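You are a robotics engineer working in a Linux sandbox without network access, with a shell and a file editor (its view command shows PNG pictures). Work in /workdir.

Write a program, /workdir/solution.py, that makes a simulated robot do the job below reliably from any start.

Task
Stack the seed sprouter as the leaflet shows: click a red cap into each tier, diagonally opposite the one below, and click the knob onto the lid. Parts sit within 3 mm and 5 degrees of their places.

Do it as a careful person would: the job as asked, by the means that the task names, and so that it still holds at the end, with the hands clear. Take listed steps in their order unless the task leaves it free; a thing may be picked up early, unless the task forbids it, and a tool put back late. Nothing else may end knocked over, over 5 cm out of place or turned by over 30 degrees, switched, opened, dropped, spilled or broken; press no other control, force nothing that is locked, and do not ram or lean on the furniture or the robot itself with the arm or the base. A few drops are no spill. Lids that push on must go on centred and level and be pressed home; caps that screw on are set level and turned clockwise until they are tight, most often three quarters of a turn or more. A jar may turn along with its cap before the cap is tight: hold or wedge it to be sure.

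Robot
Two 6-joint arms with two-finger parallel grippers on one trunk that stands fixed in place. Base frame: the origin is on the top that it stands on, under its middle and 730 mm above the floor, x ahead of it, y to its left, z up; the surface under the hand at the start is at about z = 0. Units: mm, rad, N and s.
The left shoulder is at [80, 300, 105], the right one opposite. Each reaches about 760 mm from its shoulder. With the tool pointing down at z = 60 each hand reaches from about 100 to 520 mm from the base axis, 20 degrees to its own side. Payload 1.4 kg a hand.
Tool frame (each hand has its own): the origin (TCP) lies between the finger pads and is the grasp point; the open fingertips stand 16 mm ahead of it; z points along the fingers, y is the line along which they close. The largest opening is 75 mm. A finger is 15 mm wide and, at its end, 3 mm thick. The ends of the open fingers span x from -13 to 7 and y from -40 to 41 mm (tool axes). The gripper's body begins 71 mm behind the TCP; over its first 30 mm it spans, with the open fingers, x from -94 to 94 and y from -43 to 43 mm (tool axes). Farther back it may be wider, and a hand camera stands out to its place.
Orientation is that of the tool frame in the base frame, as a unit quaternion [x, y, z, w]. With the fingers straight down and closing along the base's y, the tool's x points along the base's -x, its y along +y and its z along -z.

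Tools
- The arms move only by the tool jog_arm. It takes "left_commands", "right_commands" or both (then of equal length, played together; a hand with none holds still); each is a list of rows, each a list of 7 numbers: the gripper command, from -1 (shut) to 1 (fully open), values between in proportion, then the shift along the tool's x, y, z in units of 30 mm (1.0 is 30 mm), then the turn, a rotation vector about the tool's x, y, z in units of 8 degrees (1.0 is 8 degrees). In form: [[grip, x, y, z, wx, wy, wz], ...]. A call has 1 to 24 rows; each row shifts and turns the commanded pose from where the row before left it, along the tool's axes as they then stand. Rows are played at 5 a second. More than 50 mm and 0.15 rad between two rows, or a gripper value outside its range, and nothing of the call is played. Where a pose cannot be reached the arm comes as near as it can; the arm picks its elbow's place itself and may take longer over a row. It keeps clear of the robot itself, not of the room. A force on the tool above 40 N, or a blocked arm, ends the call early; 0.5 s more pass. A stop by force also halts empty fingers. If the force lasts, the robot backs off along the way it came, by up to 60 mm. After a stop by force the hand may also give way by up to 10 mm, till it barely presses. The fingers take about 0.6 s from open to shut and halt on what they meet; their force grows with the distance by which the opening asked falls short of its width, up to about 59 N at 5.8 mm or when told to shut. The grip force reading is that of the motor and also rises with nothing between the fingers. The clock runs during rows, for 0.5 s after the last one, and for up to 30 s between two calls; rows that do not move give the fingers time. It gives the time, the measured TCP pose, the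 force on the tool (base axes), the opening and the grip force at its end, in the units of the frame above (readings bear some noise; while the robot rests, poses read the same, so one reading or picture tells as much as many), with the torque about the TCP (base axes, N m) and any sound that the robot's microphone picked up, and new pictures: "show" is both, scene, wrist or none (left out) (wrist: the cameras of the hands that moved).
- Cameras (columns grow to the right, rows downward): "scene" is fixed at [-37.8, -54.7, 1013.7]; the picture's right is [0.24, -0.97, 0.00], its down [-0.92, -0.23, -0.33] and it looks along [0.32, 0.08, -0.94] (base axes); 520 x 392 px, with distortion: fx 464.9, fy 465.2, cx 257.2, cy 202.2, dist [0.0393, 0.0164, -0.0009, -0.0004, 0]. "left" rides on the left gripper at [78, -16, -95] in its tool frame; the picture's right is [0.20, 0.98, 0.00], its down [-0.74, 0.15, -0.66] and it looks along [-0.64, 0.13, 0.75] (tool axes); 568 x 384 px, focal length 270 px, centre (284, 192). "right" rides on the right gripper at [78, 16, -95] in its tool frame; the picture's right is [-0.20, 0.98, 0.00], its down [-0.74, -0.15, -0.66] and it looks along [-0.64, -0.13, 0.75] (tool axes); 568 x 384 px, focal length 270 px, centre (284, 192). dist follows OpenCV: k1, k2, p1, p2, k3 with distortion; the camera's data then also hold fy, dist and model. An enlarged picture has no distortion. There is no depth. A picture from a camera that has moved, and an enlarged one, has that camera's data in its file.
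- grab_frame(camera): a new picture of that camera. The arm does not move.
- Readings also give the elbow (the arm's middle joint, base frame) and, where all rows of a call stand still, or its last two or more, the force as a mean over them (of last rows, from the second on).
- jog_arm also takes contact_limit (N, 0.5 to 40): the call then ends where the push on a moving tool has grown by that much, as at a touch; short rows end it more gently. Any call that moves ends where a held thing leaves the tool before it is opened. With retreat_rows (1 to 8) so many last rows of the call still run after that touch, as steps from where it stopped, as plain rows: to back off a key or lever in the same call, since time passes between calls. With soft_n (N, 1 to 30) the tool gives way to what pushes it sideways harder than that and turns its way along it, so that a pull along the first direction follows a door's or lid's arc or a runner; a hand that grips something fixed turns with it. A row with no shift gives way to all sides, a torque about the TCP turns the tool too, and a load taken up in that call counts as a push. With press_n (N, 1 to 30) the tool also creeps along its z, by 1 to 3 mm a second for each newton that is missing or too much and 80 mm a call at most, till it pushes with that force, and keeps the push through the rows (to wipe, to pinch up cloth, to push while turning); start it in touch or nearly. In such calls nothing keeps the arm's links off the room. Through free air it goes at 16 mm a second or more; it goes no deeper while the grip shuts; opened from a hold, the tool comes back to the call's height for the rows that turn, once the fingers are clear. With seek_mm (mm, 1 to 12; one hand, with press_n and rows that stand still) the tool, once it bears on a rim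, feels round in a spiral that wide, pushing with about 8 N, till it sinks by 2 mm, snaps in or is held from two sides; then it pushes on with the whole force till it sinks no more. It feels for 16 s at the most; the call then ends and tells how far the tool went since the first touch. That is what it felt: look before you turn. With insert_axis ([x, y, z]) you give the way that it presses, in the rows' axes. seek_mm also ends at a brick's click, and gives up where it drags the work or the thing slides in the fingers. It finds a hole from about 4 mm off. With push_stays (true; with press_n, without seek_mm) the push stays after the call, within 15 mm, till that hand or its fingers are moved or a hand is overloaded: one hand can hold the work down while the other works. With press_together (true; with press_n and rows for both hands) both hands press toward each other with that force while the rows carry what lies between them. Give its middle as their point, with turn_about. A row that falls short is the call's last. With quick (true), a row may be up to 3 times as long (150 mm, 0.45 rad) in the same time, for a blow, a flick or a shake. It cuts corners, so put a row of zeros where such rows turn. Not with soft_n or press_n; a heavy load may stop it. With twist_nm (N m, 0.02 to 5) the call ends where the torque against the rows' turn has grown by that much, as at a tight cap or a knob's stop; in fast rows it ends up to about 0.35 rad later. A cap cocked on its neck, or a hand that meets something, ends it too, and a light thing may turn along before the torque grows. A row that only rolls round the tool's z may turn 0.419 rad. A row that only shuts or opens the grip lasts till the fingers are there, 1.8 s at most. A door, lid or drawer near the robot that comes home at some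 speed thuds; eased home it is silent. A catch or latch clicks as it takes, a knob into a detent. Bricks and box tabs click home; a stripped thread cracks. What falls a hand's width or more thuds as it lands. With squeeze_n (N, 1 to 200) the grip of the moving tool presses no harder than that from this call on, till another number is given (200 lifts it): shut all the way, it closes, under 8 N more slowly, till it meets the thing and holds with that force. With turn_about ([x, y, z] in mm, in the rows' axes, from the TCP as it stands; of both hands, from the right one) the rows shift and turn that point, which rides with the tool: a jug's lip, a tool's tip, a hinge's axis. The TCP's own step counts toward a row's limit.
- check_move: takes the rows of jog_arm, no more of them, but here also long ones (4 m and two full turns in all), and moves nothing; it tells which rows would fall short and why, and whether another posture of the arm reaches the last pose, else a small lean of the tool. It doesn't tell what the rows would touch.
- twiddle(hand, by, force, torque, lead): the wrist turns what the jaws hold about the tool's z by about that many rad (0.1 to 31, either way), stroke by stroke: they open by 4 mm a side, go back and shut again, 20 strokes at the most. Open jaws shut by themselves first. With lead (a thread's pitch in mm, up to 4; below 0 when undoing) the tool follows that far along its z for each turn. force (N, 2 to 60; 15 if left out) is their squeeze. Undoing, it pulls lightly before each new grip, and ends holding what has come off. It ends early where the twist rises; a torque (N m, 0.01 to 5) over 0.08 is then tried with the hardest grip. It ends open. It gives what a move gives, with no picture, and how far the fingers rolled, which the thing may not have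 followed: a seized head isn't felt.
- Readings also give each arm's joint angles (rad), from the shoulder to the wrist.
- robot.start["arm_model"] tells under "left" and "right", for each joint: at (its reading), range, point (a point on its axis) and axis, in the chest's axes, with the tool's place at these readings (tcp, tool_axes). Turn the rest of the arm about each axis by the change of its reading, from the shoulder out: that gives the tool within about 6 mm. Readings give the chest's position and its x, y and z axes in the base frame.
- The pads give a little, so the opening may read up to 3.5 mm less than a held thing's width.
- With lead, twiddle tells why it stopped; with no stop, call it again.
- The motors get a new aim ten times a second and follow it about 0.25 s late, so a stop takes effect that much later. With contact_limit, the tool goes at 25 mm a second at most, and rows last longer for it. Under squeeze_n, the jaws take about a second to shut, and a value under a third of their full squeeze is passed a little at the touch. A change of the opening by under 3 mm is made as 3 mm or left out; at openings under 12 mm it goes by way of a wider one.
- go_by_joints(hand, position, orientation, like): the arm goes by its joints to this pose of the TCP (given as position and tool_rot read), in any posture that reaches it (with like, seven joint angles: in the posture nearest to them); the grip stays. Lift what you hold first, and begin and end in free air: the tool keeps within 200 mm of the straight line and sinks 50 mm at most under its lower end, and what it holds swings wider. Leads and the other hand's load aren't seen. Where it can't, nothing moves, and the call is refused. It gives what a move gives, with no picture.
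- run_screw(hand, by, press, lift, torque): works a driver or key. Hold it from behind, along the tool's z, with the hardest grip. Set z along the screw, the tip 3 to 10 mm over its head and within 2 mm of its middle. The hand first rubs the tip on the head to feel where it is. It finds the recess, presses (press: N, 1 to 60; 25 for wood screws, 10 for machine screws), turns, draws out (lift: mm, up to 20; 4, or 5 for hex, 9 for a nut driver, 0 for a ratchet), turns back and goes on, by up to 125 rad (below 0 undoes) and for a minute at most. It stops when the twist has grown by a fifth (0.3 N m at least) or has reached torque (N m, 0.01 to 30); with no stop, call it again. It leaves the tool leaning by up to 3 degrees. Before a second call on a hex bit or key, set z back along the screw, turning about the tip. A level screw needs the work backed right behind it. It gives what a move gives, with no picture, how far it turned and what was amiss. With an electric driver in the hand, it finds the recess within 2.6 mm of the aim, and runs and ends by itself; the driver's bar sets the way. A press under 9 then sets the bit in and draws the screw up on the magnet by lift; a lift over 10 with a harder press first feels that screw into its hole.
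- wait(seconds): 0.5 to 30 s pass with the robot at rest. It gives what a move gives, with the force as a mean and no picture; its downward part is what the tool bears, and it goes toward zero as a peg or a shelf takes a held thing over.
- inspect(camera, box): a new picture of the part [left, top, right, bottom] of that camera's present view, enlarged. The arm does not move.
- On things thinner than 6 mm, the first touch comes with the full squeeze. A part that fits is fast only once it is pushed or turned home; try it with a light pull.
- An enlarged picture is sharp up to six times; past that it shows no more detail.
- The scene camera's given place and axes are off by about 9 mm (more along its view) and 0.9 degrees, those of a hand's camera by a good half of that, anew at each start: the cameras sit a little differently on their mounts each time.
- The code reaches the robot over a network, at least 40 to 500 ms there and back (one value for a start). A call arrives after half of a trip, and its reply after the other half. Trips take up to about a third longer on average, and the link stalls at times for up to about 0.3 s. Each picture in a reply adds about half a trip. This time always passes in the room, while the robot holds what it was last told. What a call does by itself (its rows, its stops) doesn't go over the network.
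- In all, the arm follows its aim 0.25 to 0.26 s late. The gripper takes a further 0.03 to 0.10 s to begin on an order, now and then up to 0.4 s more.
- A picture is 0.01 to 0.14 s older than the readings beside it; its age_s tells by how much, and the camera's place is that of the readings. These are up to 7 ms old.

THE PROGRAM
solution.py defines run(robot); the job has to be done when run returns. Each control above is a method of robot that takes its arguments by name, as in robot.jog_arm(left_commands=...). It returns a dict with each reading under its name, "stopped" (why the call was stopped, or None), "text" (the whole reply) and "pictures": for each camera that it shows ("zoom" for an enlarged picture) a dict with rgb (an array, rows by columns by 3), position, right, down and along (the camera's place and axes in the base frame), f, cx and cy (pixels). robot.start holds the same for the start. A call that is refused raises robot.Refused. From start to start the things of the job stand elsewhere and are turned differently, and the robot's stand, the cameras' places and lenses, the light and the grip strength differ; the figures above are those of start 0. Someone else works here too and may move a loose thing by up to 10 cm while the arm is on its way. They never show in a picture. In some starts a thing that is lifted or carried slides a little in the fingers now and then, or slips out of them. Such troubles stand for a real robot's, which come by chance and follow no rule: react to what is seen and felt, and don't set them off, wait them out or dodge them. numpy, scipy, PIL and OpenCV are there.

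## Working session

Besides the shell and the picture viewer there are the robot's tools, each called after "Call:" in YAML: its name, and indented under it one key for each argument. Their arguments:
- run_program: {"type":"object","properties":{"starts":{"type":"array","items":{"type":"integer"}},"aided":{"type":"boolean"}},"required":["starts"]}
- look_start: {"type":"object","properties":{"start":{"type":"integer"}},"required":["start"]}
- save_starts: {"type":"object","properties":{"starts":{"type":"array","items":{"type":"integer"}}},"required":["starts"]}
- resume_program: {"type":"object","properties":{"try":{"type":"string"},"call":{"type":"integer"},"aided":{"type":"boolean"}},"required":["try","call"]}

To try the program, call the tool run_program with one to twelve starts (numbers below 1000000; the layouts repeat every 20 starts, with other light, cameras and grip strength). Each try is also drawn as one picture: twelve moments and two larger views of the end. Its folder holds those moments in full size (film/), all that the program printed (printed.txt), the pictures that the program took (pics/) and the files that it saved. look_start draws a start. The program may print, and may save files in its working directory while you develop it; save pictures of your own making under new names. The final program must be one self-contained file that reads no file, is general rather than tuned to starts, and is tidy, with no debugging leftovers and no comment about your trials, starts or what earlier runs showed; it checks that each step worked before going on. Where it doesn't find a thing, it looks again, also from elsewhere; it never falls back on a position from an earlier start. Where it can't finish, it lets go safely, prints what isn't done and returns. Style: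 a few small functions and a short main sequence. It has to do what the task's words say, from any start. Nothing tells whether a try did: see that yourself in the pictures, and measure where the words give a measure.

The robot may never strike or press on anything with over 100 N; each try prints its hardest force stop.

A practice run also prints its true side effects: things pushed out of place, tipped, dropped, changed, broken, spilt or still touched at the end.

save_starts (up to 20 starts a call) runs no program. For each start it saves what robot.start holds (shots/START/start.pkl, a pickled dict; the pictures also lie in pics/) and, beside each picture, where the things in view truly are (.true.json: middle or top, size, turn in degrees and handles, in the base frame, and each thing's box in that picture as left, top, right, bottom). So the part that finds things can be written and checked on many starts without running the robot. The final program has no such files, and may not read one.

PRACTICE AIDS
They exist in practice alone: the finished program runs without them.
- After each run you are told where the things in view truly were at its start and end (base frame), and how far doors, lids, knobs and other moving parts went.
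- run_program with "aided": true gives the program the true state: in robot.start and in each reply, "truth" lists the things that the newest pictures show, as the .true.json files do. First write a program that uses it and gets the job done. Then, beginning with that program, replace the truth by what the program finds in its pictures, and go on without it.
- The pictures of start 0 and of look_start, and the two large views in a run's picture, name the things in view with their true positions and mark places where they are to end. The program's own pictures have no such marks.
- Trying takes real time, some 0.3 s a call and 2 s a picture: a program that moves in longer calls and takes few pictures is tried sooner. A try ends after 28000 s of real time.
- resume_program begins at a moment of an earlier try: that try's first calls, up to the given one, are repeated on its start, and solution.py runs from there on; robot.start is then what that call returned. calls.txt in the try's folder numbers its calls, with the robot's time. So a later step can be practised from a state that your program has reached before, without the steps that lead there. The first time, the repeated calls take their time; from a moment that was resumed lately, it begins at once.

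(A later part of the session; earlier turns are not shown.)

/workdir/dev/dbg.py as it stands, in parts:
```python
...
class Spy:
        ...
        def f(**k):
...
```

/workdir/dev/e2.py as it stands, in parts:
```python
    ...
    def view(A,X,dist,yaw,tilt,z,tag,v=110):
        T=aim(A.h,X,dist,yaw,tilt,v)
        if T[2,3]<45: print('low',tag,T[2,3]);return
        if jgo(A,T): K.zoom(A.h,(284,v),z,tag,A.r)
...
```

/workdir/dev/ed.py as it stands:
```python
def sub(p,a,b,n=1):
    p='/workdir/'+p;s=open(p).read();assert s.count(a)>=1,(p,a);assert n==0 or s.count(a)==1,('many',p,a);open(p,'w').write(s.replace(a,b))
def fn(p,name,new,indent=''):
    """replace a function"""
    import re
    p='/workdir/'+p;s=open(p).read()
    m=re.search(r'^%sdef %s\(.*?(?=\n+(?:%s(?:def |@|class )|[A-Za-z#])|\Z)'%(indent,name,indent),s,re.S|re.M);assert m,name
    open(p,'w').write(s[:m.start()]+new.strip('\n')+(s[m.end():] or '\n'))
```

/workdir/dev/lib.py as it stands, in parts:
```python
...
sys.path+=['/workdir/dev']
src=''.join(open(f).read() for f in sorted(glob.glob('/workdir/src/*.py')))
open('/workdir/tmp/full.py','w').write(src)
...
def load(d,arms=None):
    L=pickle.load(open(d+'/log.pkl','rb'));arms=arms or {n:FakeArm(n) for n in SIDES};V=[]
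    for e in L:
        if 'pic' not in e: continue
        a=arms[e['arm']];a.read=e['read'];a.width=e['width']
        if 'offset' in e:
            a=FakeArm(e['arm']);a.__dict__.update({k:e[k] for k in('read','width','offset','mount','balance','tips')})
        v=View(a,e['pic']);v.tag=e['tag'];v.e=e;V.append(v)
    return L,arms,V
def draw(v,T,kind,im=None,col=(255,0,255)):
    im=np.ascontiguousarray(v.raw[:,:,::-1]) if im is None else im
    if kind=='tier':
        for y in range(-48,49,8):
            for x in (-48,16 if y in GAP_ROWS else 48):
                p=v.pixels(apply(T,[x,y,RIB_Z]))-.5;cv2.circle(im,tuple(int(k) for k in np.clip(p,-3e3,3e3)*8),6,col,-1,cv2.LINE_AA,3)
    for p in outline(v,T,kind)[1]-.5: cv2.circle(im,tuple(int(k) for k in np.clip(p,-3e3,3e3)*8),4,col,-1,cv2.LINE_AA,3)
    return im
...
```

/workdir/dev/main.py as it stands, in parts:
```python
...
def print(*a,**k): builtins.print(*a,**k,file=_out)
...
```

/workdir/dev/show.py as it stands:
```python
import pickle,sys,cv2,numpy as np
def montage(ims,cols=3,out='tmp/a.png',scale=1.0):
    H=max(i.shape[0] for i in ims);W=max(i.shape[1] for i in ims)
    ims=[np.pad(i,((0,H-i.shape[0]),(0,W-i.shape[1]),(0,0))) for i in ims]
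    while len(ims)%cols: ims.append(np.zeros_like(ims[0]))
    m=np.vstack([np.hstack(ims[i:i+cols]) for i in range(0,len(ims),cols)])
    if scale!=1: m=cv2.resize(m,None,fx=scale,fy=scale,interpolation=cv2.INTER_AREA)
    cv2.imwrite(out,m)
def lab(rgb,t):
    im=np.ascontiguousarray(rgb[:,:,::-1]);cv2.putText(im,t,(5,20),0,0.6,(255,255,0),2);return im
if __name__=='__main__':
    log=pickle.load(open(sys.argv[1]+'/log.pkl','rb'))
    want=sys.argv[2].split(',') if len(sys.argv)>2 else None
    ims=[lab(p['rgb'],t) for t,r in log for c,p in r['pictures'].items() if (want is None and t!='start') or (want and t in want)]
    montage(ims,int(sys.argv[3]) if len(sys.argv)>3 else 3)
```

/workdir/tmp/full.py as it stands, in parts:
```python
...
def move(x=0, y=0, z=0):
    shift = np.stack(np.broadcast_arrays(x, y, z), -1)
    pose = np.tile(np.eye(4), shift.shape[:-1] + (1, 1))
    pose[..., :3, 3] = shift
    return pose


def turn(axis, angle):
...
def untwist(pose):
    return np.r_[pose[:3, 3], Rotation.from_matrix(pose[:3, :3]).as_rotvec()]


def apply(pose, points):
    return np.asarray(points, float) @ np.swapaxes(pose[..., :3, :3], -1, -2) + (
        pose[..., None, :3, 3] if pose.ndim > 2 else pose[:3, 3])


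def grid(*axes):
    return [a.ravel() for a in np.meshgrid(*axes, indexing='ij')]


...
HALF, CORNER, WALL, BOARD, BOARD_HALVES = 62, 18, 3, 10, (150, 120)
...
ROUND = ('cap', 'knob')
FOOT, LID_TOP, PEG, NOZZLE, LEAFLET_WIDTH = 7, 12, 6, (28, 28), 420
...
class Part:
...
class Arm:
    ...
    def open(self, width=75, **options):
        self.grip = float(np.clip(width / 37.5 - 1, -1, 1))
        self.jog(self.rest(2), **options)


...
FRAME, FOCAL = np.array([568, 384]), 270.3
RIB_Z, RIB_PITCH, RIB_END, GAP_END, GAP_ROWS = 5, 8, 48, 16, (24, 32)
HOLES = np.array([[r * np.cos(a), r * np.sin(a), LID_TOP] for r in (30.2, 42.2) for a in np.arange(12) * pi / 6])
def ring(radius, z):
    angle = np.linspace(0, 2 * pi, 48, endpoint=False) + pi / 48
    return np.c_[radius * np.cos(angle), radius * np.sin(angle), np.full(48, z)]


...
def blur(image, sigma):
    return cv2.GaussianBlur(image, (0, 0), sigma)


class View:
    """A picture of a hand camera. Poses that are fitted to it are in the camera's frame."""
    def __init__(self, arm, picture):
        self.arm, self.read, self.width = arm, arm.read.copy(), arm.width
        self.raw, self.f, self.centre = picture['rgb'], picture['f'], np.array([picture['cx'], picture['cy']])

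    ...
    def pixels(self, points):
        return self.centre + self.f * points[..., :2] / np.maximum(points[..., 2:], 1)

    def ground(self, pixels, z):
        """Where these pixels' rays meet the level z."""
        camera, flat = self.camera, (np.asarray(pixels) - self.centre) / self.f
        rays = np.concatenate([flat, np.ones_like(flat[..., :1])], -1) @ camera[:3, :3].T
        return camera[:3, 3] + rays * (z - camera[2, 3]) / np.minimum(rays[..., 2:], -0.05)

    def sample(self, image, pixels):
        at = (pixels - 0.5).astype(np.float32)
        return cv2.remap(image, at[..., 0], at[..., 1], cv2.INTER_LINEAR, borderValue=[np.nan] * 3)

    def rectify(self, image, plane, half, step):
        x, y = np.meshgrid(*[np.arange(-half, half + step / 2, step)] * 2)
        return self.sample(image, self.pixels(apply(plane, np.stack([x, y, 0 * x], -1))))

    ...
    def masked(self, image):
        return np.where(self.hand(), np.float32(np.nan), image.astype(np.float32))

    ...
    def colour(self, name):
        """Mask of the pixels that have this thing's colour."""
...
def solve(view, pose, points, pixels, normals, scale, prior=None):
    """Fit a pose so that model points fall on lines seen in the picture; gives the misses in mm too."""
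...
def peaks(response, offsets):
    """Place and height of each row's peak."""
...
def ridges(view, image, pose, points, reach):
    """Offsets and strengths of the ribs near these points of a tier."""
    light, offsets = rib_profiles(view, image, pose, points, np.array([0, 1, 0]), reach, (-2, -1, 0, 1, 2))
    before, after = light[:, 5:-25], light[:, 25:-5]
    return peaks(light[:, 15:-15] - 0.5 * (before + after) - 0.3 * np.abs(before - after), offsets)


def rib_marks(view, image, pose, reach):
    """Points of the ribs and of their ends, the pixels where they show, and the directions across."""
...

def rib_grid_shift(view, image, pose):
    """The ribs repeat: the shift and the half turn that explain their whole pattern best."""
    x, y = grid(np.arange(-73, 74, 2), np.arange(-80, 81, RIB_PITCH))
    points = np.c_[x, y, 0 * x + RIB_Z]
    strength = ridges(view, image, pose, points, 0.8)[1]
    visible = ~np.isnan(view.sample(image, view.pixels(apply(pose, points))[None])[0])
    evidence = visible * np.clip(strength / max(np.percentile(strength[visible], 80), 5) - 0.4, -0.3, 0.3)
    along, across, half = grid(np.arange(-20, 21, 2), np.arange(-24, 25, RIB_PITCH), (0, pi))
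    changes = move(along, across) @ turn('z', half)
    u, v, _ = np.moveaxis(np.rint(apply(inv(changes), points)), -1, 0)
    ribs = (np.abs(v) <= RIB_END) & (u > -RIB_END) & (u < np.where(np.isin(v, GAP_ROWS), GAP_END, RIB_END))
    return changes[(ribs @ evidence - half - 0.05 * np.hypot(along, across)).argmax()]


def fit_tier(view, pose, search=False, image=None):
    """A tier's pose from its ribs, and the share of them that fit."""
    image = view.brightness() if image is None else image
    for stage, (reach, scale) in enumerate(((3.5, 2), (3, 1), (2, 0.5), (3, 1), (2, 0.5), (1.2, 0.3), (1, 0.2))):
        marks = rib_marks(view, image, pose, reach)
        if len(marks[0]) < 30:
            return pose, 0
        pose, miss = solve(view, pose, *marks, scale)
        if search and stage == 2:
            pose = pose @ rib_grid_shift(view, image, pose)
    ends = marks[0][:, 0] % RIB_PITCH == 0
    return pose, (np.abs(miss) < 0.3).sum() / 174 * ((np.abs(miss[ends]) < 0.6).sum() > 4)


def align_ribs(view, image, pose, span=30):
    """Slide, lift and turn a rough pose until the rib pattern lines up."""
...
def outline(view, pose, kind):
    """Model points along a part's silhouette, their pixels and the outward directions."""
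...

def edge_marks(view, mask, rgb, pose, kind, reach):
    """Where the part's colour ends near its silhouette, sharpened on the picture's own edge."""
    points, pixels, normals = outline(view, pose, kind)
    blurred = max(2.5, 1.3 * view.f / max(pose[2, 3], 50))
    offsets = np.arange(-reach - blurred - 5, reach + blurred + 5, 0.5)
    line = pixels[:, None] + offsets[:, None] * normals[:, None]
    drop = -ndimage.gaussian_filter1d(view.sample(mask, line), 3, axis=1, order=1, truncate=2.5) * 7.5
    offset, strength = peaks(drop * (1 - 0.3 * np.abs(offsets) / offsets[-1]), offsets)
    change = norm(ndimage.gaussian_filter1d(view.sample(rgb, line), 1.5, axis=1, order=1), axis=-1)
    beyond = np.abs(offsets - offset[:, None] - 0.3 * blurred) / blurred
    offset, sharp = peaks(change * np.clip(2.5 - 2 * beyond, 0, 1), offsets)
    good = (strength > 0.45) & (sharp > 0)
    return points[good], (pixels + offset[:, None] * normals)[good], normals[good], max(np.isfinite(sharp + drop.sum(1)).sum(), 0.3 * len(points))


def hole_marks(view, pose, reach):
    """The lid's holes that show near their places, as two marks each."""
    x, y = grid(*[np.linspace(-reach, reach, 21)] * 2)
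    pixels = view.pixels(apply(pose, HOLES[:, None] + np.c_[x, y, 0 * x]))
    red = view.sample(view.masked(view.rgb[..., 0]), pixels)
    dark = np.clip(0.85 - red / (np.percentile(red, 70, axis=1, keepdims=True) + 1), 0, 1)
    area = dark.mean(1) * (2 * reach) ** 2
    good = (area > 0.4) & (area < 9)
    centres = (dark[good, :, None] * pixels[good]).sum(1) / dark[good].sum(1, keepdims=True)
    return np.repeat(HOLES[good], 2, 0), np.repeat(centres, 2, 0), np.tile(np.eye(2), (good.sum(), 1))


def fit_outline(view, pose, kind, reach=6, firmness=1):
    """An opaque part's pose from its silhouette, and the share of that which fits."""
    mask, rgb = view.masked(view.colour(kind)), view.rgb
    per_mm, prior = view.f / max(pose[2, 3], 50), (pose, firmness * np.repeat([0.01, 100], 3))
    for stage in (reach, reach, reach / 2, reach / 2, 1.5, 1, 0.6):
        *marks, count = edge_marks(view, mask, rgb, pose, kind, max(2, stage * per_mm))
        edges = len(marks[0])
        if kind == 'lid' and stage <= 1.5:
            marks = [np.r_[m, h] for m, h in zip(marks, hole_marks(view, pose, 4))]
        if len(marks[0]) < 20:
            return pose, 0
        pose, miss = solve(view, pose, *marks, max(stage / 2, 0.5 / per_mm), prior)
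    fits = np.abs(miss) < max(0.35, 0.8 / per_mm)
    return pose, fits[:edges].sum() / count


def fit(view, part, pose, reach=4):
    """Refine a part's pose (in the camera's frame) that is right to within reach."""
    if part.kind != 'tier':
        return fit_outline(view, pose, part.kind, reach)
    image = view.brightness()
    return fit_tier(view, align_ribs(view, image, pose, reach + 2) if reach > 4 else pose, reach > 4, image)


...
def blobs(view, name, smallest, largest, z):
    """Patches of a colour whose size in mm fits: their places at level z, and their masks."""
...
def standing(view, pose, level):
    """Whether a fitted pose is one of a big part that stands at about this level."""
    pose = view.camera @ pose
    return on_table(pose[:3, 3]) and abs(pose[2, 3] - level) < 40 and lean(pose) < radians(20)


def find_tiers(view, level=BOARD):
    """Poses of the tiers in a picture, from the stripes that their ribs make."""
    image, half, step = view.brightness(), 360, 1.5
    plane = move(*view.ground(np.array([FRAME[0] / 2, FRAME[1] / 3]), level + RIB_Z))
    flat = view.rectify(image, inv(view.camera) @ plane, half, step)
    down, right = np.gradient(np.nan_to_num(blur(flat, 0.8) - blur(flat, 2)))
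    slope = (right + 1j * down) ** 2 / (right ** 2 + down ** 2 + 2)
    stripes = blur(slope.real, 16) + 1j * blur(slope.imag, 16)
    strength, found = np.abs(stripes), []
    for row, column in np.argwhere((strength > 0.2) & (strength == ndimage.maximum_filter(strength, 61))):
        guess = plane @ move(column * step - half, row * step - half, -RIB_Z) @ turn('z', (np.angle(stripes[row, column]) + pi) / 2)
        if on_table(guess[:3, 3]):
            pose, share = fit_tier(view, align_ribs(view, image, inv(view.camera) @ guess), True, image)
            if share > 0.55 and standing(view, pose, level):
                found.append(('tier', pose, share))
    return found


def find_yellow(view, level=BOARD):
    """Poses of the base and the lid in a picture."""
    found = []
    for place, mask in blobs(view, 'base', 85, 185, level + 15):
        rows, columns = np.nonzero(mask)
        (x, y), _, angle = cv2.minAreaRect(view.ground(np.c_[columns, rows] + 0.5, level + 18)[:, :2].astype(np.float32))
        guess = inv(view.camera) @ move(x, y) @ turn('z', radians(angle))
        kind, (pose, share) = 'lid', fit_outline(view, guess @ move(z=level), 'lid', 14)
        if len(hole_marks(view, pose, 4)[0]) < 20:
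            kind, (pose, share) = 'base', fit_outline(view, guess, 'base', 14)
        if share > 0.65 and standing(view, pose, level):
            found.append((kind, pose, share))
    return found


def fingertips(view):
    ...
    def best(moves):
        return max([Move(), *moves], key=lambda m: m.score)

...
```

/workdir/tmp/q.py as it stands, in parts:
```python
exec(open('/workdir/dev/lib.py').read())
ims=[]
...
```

View /workdir/tmp/a.png

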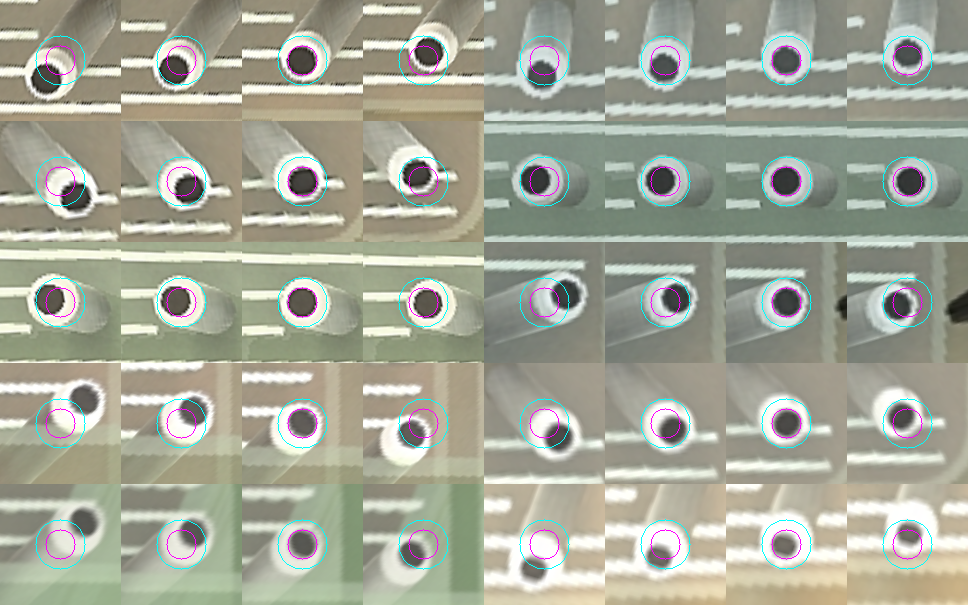

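```bash
cd /workdir && cp -r src tmp/src_bak2 && cat > tmp/e.py <<'E'
exec(open('/workdir/dev/ed.py').read())
P='src/d_vision.py'
sub(P,"RIB_Z, RIB_PITCH, RIB_END, GAP_END, GAP_ROWS = 5, 8, 48, 16, (24, 32)","RIB_Z, RIB_PITCH, RIB_END, GAP_END, GAP_ROWS, NOZZLE_TOP = 5, 8, 48, 16, (24, 32), 20")
fn(P,'rib_grid_shift','''
def bores(view, image, pose, half):
    """How clearly a nozzle's dark bore shows in its light ring, on a grid of 0.5 mm round a pose."""
    flat = blur(view.rectify(image, pose @ move(z=NOZZLE_TOP), half, 0.5), 1)
    rim = np.min([np.roll(flat, shift, (0, 1)) for shift in np.rint(ring(7.4, 0)[::6, :2]).astype(int)], 0)
    return blur(np.nan_to_num(rim - flat).clip(0, None), 1)


def nozzle_marks(view, image, pose, reach):
    """The nozzle's bore, if it shows near its place; it counts as several marks."""
    centre = pose @ move(*NOZZLE)
    seen = bores(view, image, centre, reach + 4)[8:-8, 8:-8]
    spot = np.array(ndimage.center_of_mass(np.maximum(seen - seen.max() / 2, 1e-9)))[::-1] / 2 - reach
    count = 6 * (seen.max() > 8)
    return (np.tile([*NOZZLE, NOZZLE_TOP], (2 * count, 1)),
            np.tile(view.pixels(apply(centre, [*spot, NOZZLE_TOP])), (2 * count, 1)), np.tile(np.eye(2), (count, 1)))


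def rib_grid_shift(view, image, pose):
    """The ribs repeat: the shift and the half turn that explain their pattern and the nozzle or its cap best."""
    x, y = grid(np.arange(-73, 74, 2), np.arange(-80, 81, RIB_PITCH))
    points = np.c_[x, y, 0 * x + RIB_Z]
    strength = ridges(view, image, pose, points, 0.8)[1]
    visible = ~np.isnan(view.sample(image, view.pixels(apply(pose, points))[None])[0])
    evidence = visible * np.clip(strength / max(np.percentile(strength[visible], 80), 5) - 0.4, -0.3, 0.3)
    along, across, half = grid(np.arange(-20, 21, 2), np.arange(-24, 25, RIB_PITCH), (0, pi))
    changes = move(along, across) @ turn('z', half)
    u, v, _ = np.moveaxis(np.rint(apply(inv(changes), points)), -1, 0)
    ribs = (np.abs(v) <= RIB_END) & (u > -RIB_END) & (u < np.where(np.isin(v, GAP_ROWS), GAP_END, RIB_END))
    red = np.nan_to_num(view.rectify(np.float32(view.colour('cap')), pose @ move(z=26), 60, 0.5))
    landmark = np.maximum(ndimage.maximum_filter(bores(view, image, pose, 60), 7).clip(0, 24), 48 * blur(red, 10) - 24)
    columns, rows = np.rint(2 * (changes @ move(*NOZZLE))[:, :2, 3] + 120).astype(int).T
    return changes[(ribs @ evidence + landmark[rows, columns] - half - 0.05 * np.hypot(along, across)).argmax()]
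''')
fn(P,'fit_tier','''
def fit_tier(view, pose, image):
    """A tier's pose from its ribs and its nozzle, and the share of them that fit."""
    for stage, (reach, scale) in enumerate(((3, 1.5), (2.5, 1), (2, 0.5), (3, 1), (2, 0.5), (1.2, 0.3), (1, 0.2))):
        marks = rib_marks(view, image, pose, reach)
        if len(marks[0]) < 30:
            return pose, 0
        if stage > 2:
            marks = [np.r_[m, n] for m, n in zip(marks, nozzle_marks(view, image, pose, 3))]
        pose, miss = solve(view, pose, *marks, scale)
        if stage == 2:
            pose = pose @ rib_grid_shift(view, image, pose)
    ends = (marks[0][:, 0] % RIB_PITCH == 0) | (marks[0][:, 2] > RIB_Z)
    return pose, (np.abs(miss) < 0.3).sum() / 180 * ((np.abs(miss[ends]) < 0.6).sum() > 6)
''')
sub(P,"return fit_tier(view, align_ribs(view, image, pose, reach + 2) if reach > 4 else pose, reach > 4, image)","return fit_tier(view, align_ribs(view, image, pose, reach + 2) if reach > 4 else pose, image)")
sub('src/e_survey.py',"inv(view.camera) @ guess), True, image)","inv(view.camera) @ guess), image)")
E
python3 tmp/e.py; cat > dev/t_tier.py <<'E'
import sys
if len(sys.argv)>2 and sys.argv[2]=='old':
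    exec(open('/workdir/dev/lib.py').read().replace('/workdir/src/','/workdir/tmp/src_bak2/').replace('full.py','full_old.py'))
else: exec(open('/workdir/dev/lib.py').read())
import time
tot=bad=0;t0=time.time()
for d in sorted(glob.glob('runs/'+sys.argv[1]+'*')):
  if not os.path.exists(d+'/log.pkl'): continue
  L,arms,V=load(d);rng=np.random.default_rng(0)
  for i,v in enumerate(V):
    if 'fit' in v.e and v.e['fit'][0]=='tier':
        P=v.e['fit'][1];R=[];hold='hold' in v.tag
        if hold: P=inv(v.arm.mount)@v.e['held'][1]
        for k in range(6):
            a=(1.2 if k<3 else 5) if hold else 7
            G=P@move(*rng.uniform(-a,a,2),rng.uniform(-a,a)*.5)@turn('z',rng.normal(0,.015))
            Q,s=fit(v,Part('tier',P),G,(3 if k<3 else 6) if hold else 8);R.append(np.r_[untwist(inv(P)@Q)[[0,1,2,5]]*[1,1,1,57],s])
        R=np.array(R);best=R[R[:,4].argmax()];off=(norm((R-best)[:,:4],axis=1)>1.5);tot+=6;bad+=off.sum()
        if off.any() or norm(best[:4])>(3 if hold else 1.5) or best[4]<.55: print(d[5:],i,v.tag,'best',best,'| off:',*['%d:%.2f(%.0f,%.0f,%.0f,%.0f)'%(k,R[k,4],*(R[k]-best)[:4]) for k in np.nonzero(off)[0]])
print(bad,'of',tot,'%.2f s each'%((time.time()-t0)/tot))
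E
export OMP_NUM_THREADS=1; (python3 dev/t_tier.py 026 old > tmp/old.txt 2>&1 &) ; python3 dev/t_tier.py 026 > tmp/new.txt 2>&1; sleep 5; echo OLD; cut -c1-200 tmp/old.txt; echo NEW; cut -c1-200 tmp/new.txt
```

```text
OLD
026_start61 89 confirm tier best [ 0.   -0.    0.    0.    0.54] | off:
026_start61 103 confirm tier best [ 0.   -0.   -0.    0.    0.72] | off: 5:0.58(-1,23,-1,0)
026_start63 73 confirm tier best [-0.    0.    0.    0.    0.49] | off:
026_start63 86 confirm tier best [ 0.  -0.   0.   0.   0.5] | off:
026_start63 88 confirm tier best [ 0.   0.  -0.   0.   0.5] | off:
026_start64 80 confirm tier best [ 0.   -0.    0.   -0.    0.95] | off: 2:0.87(2,0,-1,0)
026_start64 82 check_hold tier best [-2.18  0.59 -4.74  0.22  0.87] | off:
026_start64 89 confirm tier best [-0.    0.    0.   -0.    0.44] | off:
026_start64 92 check_hold tier best [-0.15 -0.36 -3.   -0.36  0.89] | off: 0:0.24(-1,9,7,-0) 1:0.83(-0,-8,0,-0) 2:0.75(0,-8,0,1)
026_start64 93 check_hold tier best [-0.29  8.7  -0.02 -0.77  0.84] | off: 0:0.79(-0,-8,-0,-0) 1:0.79(-0,-8,-0,-0) 2:0.79(-0,-8,-0,-0)
026_start64 94 check_hold tier best [ 0.18  8.08 -0.22 -0.    0.87] | off: 0:0.81(-0,-8,-0,-0) 1:0.81(-0,-8,-0,-0) 2:0.81(-0,-8,-0,-0)
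026_start64 99 check_hold tier best [ 0.97 -0.45  1.32  0.14  0.88] | off: 0:0.00(-7,0,0,0)
026_start64 106 confirm tier best [0.   0.   0.   0.   0.36] | off:
026_start66 78 check_hold tier best [-2.61  1.08  5.21  1.29  0.71] | off: 0:0.00(4,-4,-4,-2) 1:0.00(9,-7,-1,-1) 2:0.00(4,-5,-4,-2)
026_start66 81 check_hold tier best [ 2.77  1.42 -1.38  1.36  0.89] | off: 0:0.00(-2,-0,-0,0) 2:0.82(-7,-0,-0,-0)
026_start66 82 check_hold tier best [6.75 0.   0.29 0.12 0.91] | off: 0:0.82(-7,-0,-0,0) 1:0.00(-8,-0,-0,0) 2:0.80(-10,-0,-0,0)
026_start66 83 check_hold tier best [10.47 -0.04 -0.03 -0.08  0.89] | off: 0:0.78(-11,-0,-0,0) 1:0.78(-11,-0,-0,0) 2:0.78(-11,-0,-0,0)
026_start67 71 confirm tier best [ 0.   -0.    0.   -0.    0.55] | off:
026_start67 81 confirm tier best [-0.   -0.   -0.   -0.    0.34] | off:
026_start67 87 confirm tier best [-0.   -0.   -0.   -0.    0.39] | off:
026_start68 83 check_hold tier best [ 0.12 -0.05 -0.29 -0.16  0.69] | off: 3:0.64(-0,-24,-0,0) 4:0.66(-0,-32,0,179) 5:0.66(-0,-32,0,179)
026_start68 94 confirm tier best [0.   0.   0.   0.   0.52] | off:
026_start68 97 check_hold tier best [ 0.65 -6.7  -0.44 -0.22  0.84] | off: 0:0.76(-0,8,-0,0) 1:0.76(-0,8,-0,0) 2:0.76(-0,8,-0,0)
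026_start68 98 check_hold tier best [-1.75 -9.72 -1.07  0.4   0.78] | off: 0:0.73(2,10,1,-0) 1:0.73(2,10,1,-0) 2:0.73(2,10,1,-0)
026_start68 99 check_hold tier best [ 0.03 -8.11 -0.01 -0.01  0.79] | off: 0:0.73(-0,8,-0,-0) 1:0.73(-0,8,-0,-0) 2:0.73(-0,8,-0,-0)
026_start69 78 confirm tier best [-0.   -0.   -0.    0.    0.53] | off:
026_start69 81 check_hold tier best [ 0.41  0.83 -2.86  0.04  0.81] | off:
026_start69 88 confirm tier best [ 0.   -0.   -0.   -0.    0.39] | off:
026_start69 96 check_hold tier best [-3.04 -1.05 -0.92  1.15  0.72] | off: 0:0.70(2,1,1,-1) 1:0.71(3,2,1,-1) 2:0.70(2,1,1,-1)
026_start70 73 confirm tier best [-0.   -0.   -0.   -0.    0.48] | off:
026_start70 76 check_hold tier best [ 1.02 -0.17 -1.17  0.07  0.86] | off: 0:0.81(-2,0,-0,-1) 3:0.81(-2,0,-0,-1) 4:0.81(-2,0,-0,-1) 5:0.81(-2,0,-0,-1)
026_start70 83 confirm tier best [ 0.    0.    0.   -0.    0.54] | off:
42 of 1140 0.08 s each
NEW
026_start61 101 confirm tier best [-0.01 -8.    0.02  0.03  0.92] | off:
026_start63 73 confirm tier best [0.01 0.03 0.05 0.06 0.54] | off:
026_start64 82 check_hold tier best [-1.68  0.53 -4.87 -0.03  0.89] | off:
026_start64 89 confirm tier best [ 0.01  0.    0.03 -0.01  0.49] | off:
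026_start64 92 check_hold tier best [-0.14 -0.53 -3.08 -0.34  0.92] | off:
026_start64 93 check_hold tier best [-0.24  8.51 -0.12 -0.74  0.89] | off:
026_start64 94 check_hold tier best [ 0.14  8.03 -0.24 -0.    0.91] | off:
026_start64 106 confirm tier best [0.   0.   0.   0.   0.35] | off:
026_start66 78 check_hold tier best [-2.41  0.91  5.43  1.29  0.76] | off: 0:0.63(-0,1,-1,-2) 2:0.65(-0,1,-1,-2)
026_start66 81 check_hold tier best [ 2.76  1.43 -1.36  1.38  0.92] | off:
026_start66 82 check_hold tier best [6.71 0.01 0.31 0.13 0.94] | off:
026_start66 83 check_hold tier best [10.45 -0.03 -0.   -0.06  0.92] | off:
026_start67 81 confirm tier best [-0.   -0.   -0.   -0.    0.33] | off:
026_start67 87 confirm tier best [-0.    0.    0.   -0.    0.38] | off:
026_start68 96 confirm tier best [-0.16 -7.96  0.06  0.21  0.72] | off:
026_start68 97 check_hold tier best [ 0.47 -6.73 -0.47  0.02  0.88] | off:
026_start68 98 check_hold tier best [-0.13 -7.89  0.24  0.12  0.84] | off:
026_start68 99 check_hold tier best [ 0.04 -7.94  0.12  0.12  0.83] | off:
026_start69 88 confirm tier best [-0.   -0.   -0.01  0.    0.38] | off:
026_start69 90 confirm tier best [ 3.38  2.21  1.57 -1.12  0.85] | off:
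026_start69 95 confirm tier best [ 1.65  1.1   0.79 -0.55  0.91] | off:
026_start69 96 check_hold tier best [0.22 1.47 0.23 0.18 0.74] | off: 2:0.71(-2,-1,-1,0) 3:0.72(-3,-3,-1,1) 4:0.71(-3,-2,-1,1) 5:0.73(-3,-3,-1,1)
026_start70 73 confirm tier best [-0.02  0.02  0.05  0.1   0.53] | off:
6 of 1140 0.10 s each
```

```bash
cd /workdir && cat > dev/v_fit.py <<'E'
exec(open('/workdir/dev/lib.py').read())
ims=[]
for spec in sys.argv[1].split():
    r,idx=spec.split(':');L,arms,V=load(glob.glob('runs/'+r.replace('_','_start'))[0])
    for i in map(int,idx.split(',')):
        v=V[i];kind,P=v.e['fit'];hold='hold' in v.tag
        G=inv(v.arm.mount)@v.e['held'][1] if hold else P
        Q,s=fit(v,Part(kind,G),G,3 if hold else 8 if kind not in ROUND else 4)
        ims.append(draw(v,Q,kind,lab(v.raw,f'{r} {i} {v.tag} {s:.2f}'),(255,0,255)))
montage(ims,int(sys.argv[2]),scale=float(sys.argv[3]))
E
python3 dev/v_fit.py "026_64:106 026_67:81,87 026_69:88,90,95,96 026_66:78" 2 1.0
```

```text
(no output)
```

View /workdir/tmp/a.png

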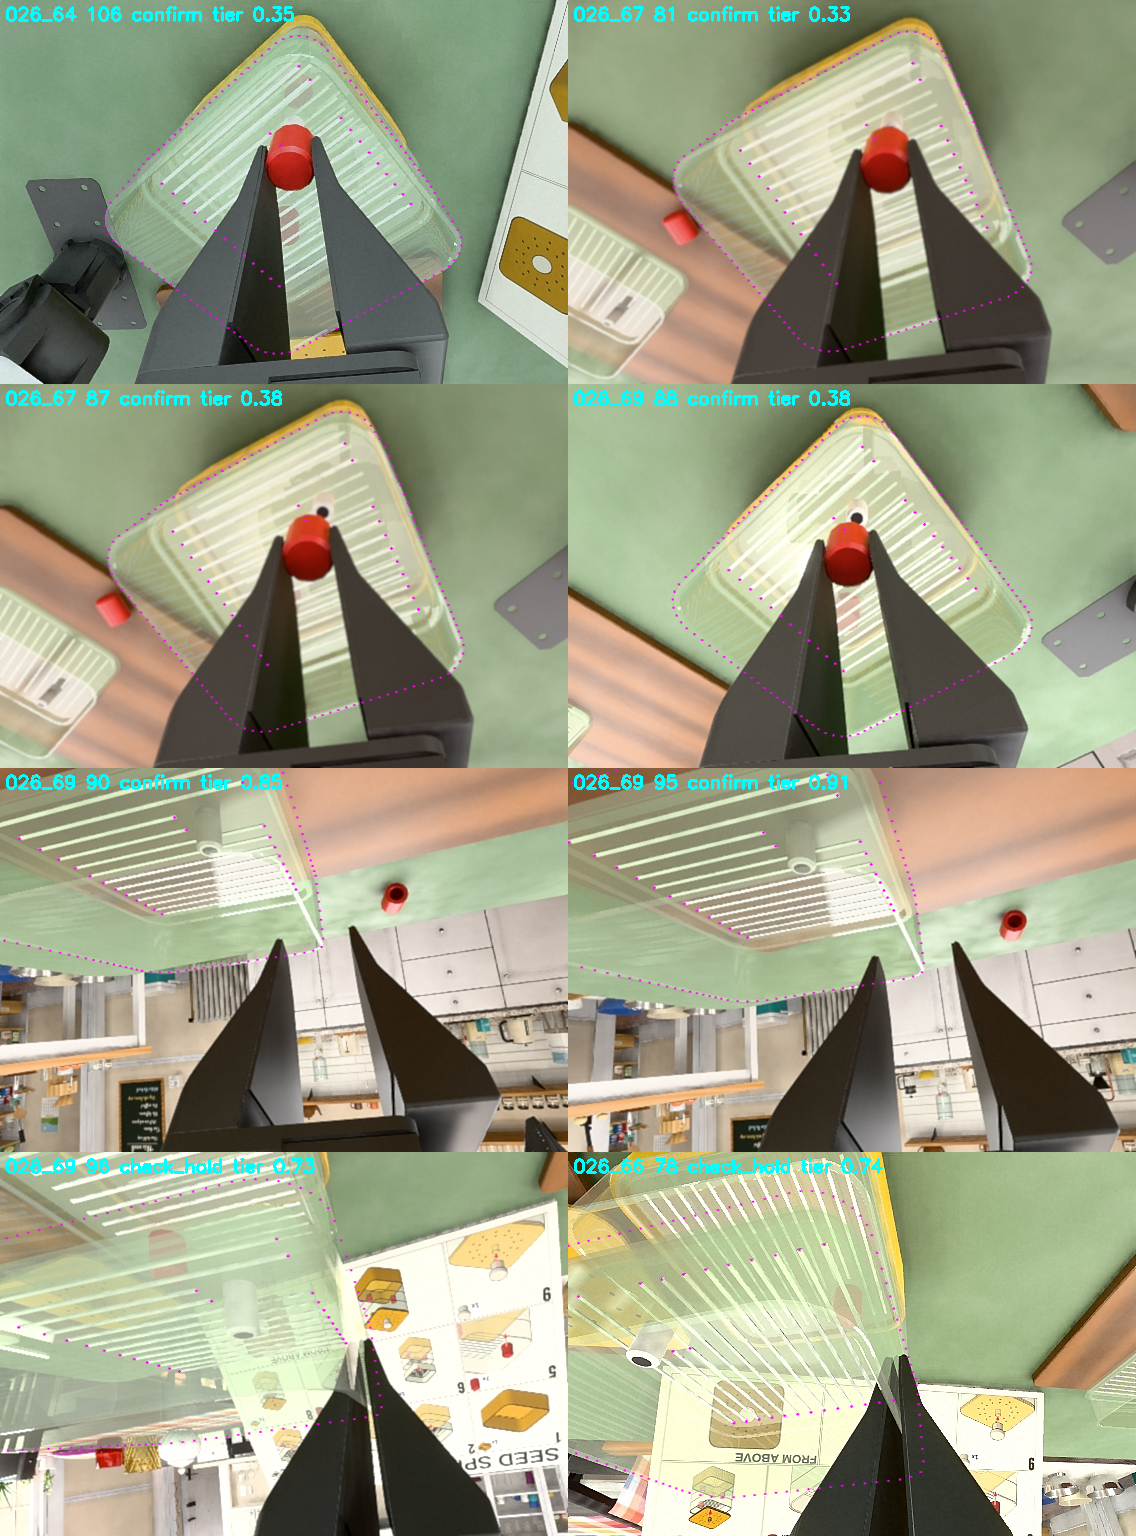

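```bash
cd /workdir && cat > tmp/e.py <<'E'
exec(open('/workdir/dev/ed.py').read())
P='src/d_vision.py'
sub(P,"self.arm, self.read, self.width = arm, arm.read.copy(), arm.width","self.arm, self.read, self.width, self.held = arm, arm.read.copy(), arm.width, arm.held")
sub(P,"np.float32(view.colour('cap')), pose @ move(z=26)","np.float32(view.colour('cap') & (not view.held)), pose @ move(z=26)")
fn(P,'edge_marks','''
def edge_marks(view, mask, rgb, pose, kind, reach, settled):
    """Where the part's colour ends near its silhouette, sharpened on the picture's own edge.

    Once the pose has settled, any edge counts where the background has the part's colour."""
    points, pixels, normals = outline(view, pose, kind)
    blurred = max(2.5, 1.3 * view.f / max(pose[2, 3], 50))
    offsets = np.arange(-reach - blurred - 5, reach + blurred + 5, 0.5)
    line = pixels[:, None] + offsets[:, None] * normals[:, None]
    colour = view.sample(mask, line)
    drop = -ndimage.gaussian_filter1d(colour, 3, axis=1, order=1, truncate=2.5) * 7.5
    offset, strength = peaks(drop * (1 - 0.3 * np.abs(offsets) / offsets[-1]), offsets)
    alike = settled & (colour[:, np.abs(offsets) < blurred].mean(1) > 0.7)
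    change = norm(ndimage.gaussian_filter1d(view.sample(rgb, line), 1.5, axis=1, order=1), axis=-1)
    beyond = np.abs(offsets - np.where(alike, 0, offset + 0.3 * blurred)[:, None]) / blurred
    offset, sharp = peaks(change * np.clip(2.5 - 2 * beyond, 0, 1), offsets)
    good = np.where(alike, sharp > 2, (strength > 0.45) & (sharp > 0))
    count = max((np.isfinite(drop.sum(1)) & (good | ~alike)).sum(), 0.3 * len(points))
    return points[good], (pixels + offset[:, None] * normals)[good], normals[good], count
''')
fn(P,'hole_marks','''
def hole_marks(view, pose, reach=4):
    """The lid's holes that show near their places, as two marks each."""
    x, y = grid(*[np.linspace(-reach, reach, 21)] * 2)
    pixels = view.pixels(apply(pose, HOLES[:, None] + np.c_[x, y, 0 * x]))
    red = view.sample(view.masked(blur(view.rgb[..., 0], 0.6)), pixels)
    dark = np.nan_to_num(1 - red / (np.median(red, 1, keepdims=True) + 1))
    weight = np.maximum(dark - dark.max(1, keepdims=True) / 2, 0)
    good = (dark.max(1) > 0.05) & (weight[:, np.hypot(x, y) > reach].max(1) == 0)
    centres = (weight[good, :, None] * pixels[good]).sum(1) / weight[good].sum(1, keepdims=True)
    return np.repeat(HOLES[good], 2, 0), np.repeat(centres, 2, 0), np.tile(np.eye(2), (good.sum(), 1))
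''')
fn(P,'fit_outline','''
def fit_outline(view, pose, kind, reach):
    """An opaque part's pose from its silhouette, and the share of that which fits; a lid's holes count too."""
    mask, rgb = view.masked(view.colour(kind)), view.rgb
    per_mm, prior = view.f / max(pose[2, 3], 50), (pose, np.repeat([0.01, 100], 3))
    for stage, span in enumerate((reach, reach, reach / 2, reach / 2, 1.5, 1, 0.6)):
        *marks, count = edge_marks(view, mask, rgb, pose, kind, max(2, span * per_mm), stage > 3)
        edges = len(marks[0])
        if kind == 'lid' and span <= 4:
            marks = [np.r_[m, h] for m, h in zip(marks, hole_marks(view, pose))]
        if len(marks[0]) < 20:
            return pose, 0
        pose, miss = solve(view, pose, *marks, max(span / 2, 0.5 / per_mm), prior)
    fits = np.abs(miss) < max(0.35, 0.8 / per_mm)
    share = min(fits[:edges].sum() / count, 1)
    return pose, (share + min(fits[edges:].sum() / 32, 1)) / 2 if kind == 'lid' else share
''')
fn('src/e_survey.py','find_yellow','''
def find_yellow(view, level=BOARD):
    """Poses of the base and the lid in a picture."""
    found = []
    for place, mask in blobs(view, 'base', 85, 185, level + 15):
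        rows, columns = np.nonzero(mask)
        (x, y), _, angle = cv2.minAreaRect(view.ground(np.c_[columns, rows] + 0.5, level + 18)[:, :2].astype(np.float32))
        guess = inv(view.camera) @ move(x, y) @ turn('z', radians(angle))
        for kind, start in (('lid', guess @ move(z=level)), ('base', guess)):
            pose, share = fit_outline(view, start, kind, 14)
            if share > 0.65:
                found += [(kind, pose, share)] * bool(standing(view, pose, level))
                break
    return found
''')
sub('dev/lib.py',"v=View(a,e['pic'])","a.held=e.get('held');v=View(a,e['pic'])")
E
python3 tmp/e.py; cat > dev/t_out.py <<'E'
import sys
if len(sys.argv)>2 and sys.argv[2]=='old':
    exec(open('/workdir/dev/lib.py').read().replace('/workdir/src/','/workdir/tmp/src_bak2/').replace('full.py','full_old.py'))
else: exec(open('/workdir/dev/lib.py').read())
import time,collections
tot=bad=0;t0=time.time();S=collections.defaultdict(list)
for d in sorted(glob.glob('runs/'+sys.argv[1]+'*')):
  if not os.path.exists(d+'/log.pkl'): continue
  L,arms,V=load(d);rng=np.random.default_rng(0)
  for i,v in enumerate(V):
    if 'fit' in v.e and v.e['fit'][0]!='tier':
        kind,P=v.e['fit'];R=[];hold='hold' in v.tag;rd=kind in ROUND
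        for k in range(4):
            a=2.5 if hold or rd else 6
            G=P@move(*rng.uniform(-a,a,2),rng.uniform(-a,a)*.5)@turn('z',rng.normal(0,.015))
            Q,s=fit(v,Part(kind,P),G,3 if hold else 4 if rd else 8);R.append(np.r_[untwist(inv(P)@Q)[[0,1,2,5]]*[1,1,1,57*(not rd)],s])
        R=np.array(R);best=R[R[:,4].argmax()];off=(norm((R-best)[:,:4],axis=1)>1.2);tot+=4;bad+=off.sum();S[v.tag].append(best[4])
        if off.any() or norm(best[:4])>1.2 or R[:,4].min()<.65: print(d[5:],i,v.tag,'best',best,'min %.2f'%R[:,4].min(),'| off:',*['%d:%.2f(%.0f,%.0f,%.0f,%.0f)'%(k,R[k,4],*(R[k]-best)[:4]) for k in np.nonzero(off)[0]])
print(bad,'of',tot,'%.2f s each'%((time.time()-t0)/tot))
for k,s in S.items(): print(k,len(s),np.percentile(s,(0,10,50)))
E
export OMP_NUM_THREADS=1; (python3 dev/t_out.py 026 old > tmp/old.txt 2>&1 &) ; python3 dev/t_out.py 026 > tmp/new.txt 2>&1; sleep 5; echo OLD; tail -11 tmp/old.txt| cut -c1-200; echo NEW; cut -c1-200 tmp/new.txt
```

```text
OLD
026_start70 153 check_hold knob best [0.01 0.01 0.01 0.   0.54] min 0.53 | off:
19 of 880 0.03 s each
<genexpr> lid 15 [0.81 0.95 0.99]
<genexpr> base 9 [0.82 0.86 0.91]
confirm base 9 [0.99 0.99 1.01]
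confirm cap 78 [0.8  0.93 0.99]
check_hold cap 29 [0.67 0.71 1.08]
confirm lid 22 [0.54 0.59 0.76]
check_hold lid 8 [0.22 0.49 0.73]
confirm knob 19 [0.64 0.93 1.  ]
check_hold knob 31 [0.27 0.35 0.4 ]
NEW
026_start61 100 check_hold cap best [-0.65  0.15  0.53 -0.    0.7 ] min 0.69 | off: 0:0.69(1,-0,-1,0)
026_start61 102 check_hold cap best [-0.93  0.22  0.75 -0.    0.7 ] min 0.70 | off: 1:0.70(1,-0,-1,0) 3:0.70(2,-0,-1,0)
026_start68 89 confirm cap best [-2.42 -9.85  6.73  0.    0.99] min 0.00 | off: 0:0.00(2,9,-7,0) 1:0.00(4,9,-7,0) 2:0.00(4,10,-7,0)
026_start68 93 check_hold cap best [0.02 0.02 0.01 0.   0.67] min 0.65 | off: 1:0.65(-1,0,1,-0)
026_start68 114 <genexpr> lid best [-4.62 -2.01 -2.21 -0.46  1.  ] min 1.00 | off:
026_start68 115 <genexpr> lid best [-14.1    0.91   5.27   0.56   1.  ] min 1.00 | off:
026_start68 123 check_hold lid best [ 3.25  0.09 -0.27 -1.27  0.11] min 0.11 | off: 1:0.11(-5,0,1,2) 2:0.11(-4,0,1,1) 3:0.11(-4,0,1,1)
026_start68 124 check_hold lid best [10.44 -1.36 -1.65 -2.1   0.78] min 0.13 | off: 3:0.13(-10,1,2,2)
026_start70 102 check_hold knob best [ 2.46 -0.44 -1.99  0.    0.85] min 0.79 | off:
026_start70 107 check_hold knob best [-2.3   0.44 -1.82 -0.    0.88] min 0.86 | off:
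026_start70 108 check_hold knob best [-1.55  0.27 -1.24  0.    0.85] min 0.82 | off:
026_start70 112 check_hold knob best [ 0.23 -0.01  0.16 -0.    0.77] min 0.52 | off: 0:0.52(3,-1,1,0)
026_start70 113 check_hold knob best [ 0.27 -0.02  0.21  0.    0.56] min 0.48 | off:
026_start70 118 check_hold knob best [ 2.34 -1.78  1.44 -0.    0.52] min 0.42 | off:
026_start70 132 check_hold knob best [-1.84  0.31 -1.48 -0.    0.82] min 0.77 | off:
026_start70 137 check_hold knob best [-1.54  0.3  -1.25 -0.    0.8 ] min 0.74 | off:
026_start70 138 check_hold knob best [-2.24  0.42 -1.84 -0.    0.86] min 0.76 | off:
026_start70 142 check_hold knob best [-1.36  0.27 -1.14  0.    0.84] min 0.72 | off:
026_start70 143 check_hold knob best [-1.24  0.21 -1.04  0.    0.83] min 0.75 | off:
12 of 880 0.03 s each
<genexpr> lid 15 [0.71 0.98 1.  ]
<genexpr> base 9 [0.86 0.86 0.92]
confirm base 9 [1. 1. 1.]
confirm cap 78 [0.8  0.93 0.99]
check_hold cap 29 [0.67 0.71 1.  ]
confirm lid 22 [0.86 0.89 0.94]
check_hold lid 8 [0.11 0.58 0.89]
confirm knob 19 [0.89 0.93 1.  ]
check_hold knob 31 [0.52 0.77 0.86]
```

```bash
cd /workdir && python3 dev/v_fit.py "026_70:102,107,113,118,138 026_61:102" 2 1.0; grep -E "#(101|102|106|107|111|112|113|117|118|136|137|138)\]" runs/026_start70/out.txt
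```

```text
  [620 #101] confirm knob share 1.00 [-1.5 -1.3  1.  -0.2 -0.7 -0.1] w 53.8
  [636 #102] check_hold knob share 0.40 None w 28.9
  [663 #106] confirm knob share 1.00 [-1.2  2.4  0.7 -0.   0.8 -0.2] w 54.2
  [674 #107] check_hold knob share 0.35 None w 28.9
  [705 #111] confirm knob share 1.00 [-0.4  0.7  0.4 -0.2  0.4  0.1] w 53.8
  [718 #112] check_hold knob share 0.50 None w 28.5
  [719 #113] check_hold knob share 0.40 None w 28.5
  [761 #117] check_hold knob share 0.34 None w 28.5
  [762 #118] check_hold knob share 0.36 None w 28.5
  [917 #136] confirm knob share 1.00 [-0.1  1.   0.4  0.   0.6 -0.2] w 54.6
  [929 #137] check_hold knob share 0.38 None w 28.9
  [930 #138] check_hold knob share 0.37 None w 28.9
```

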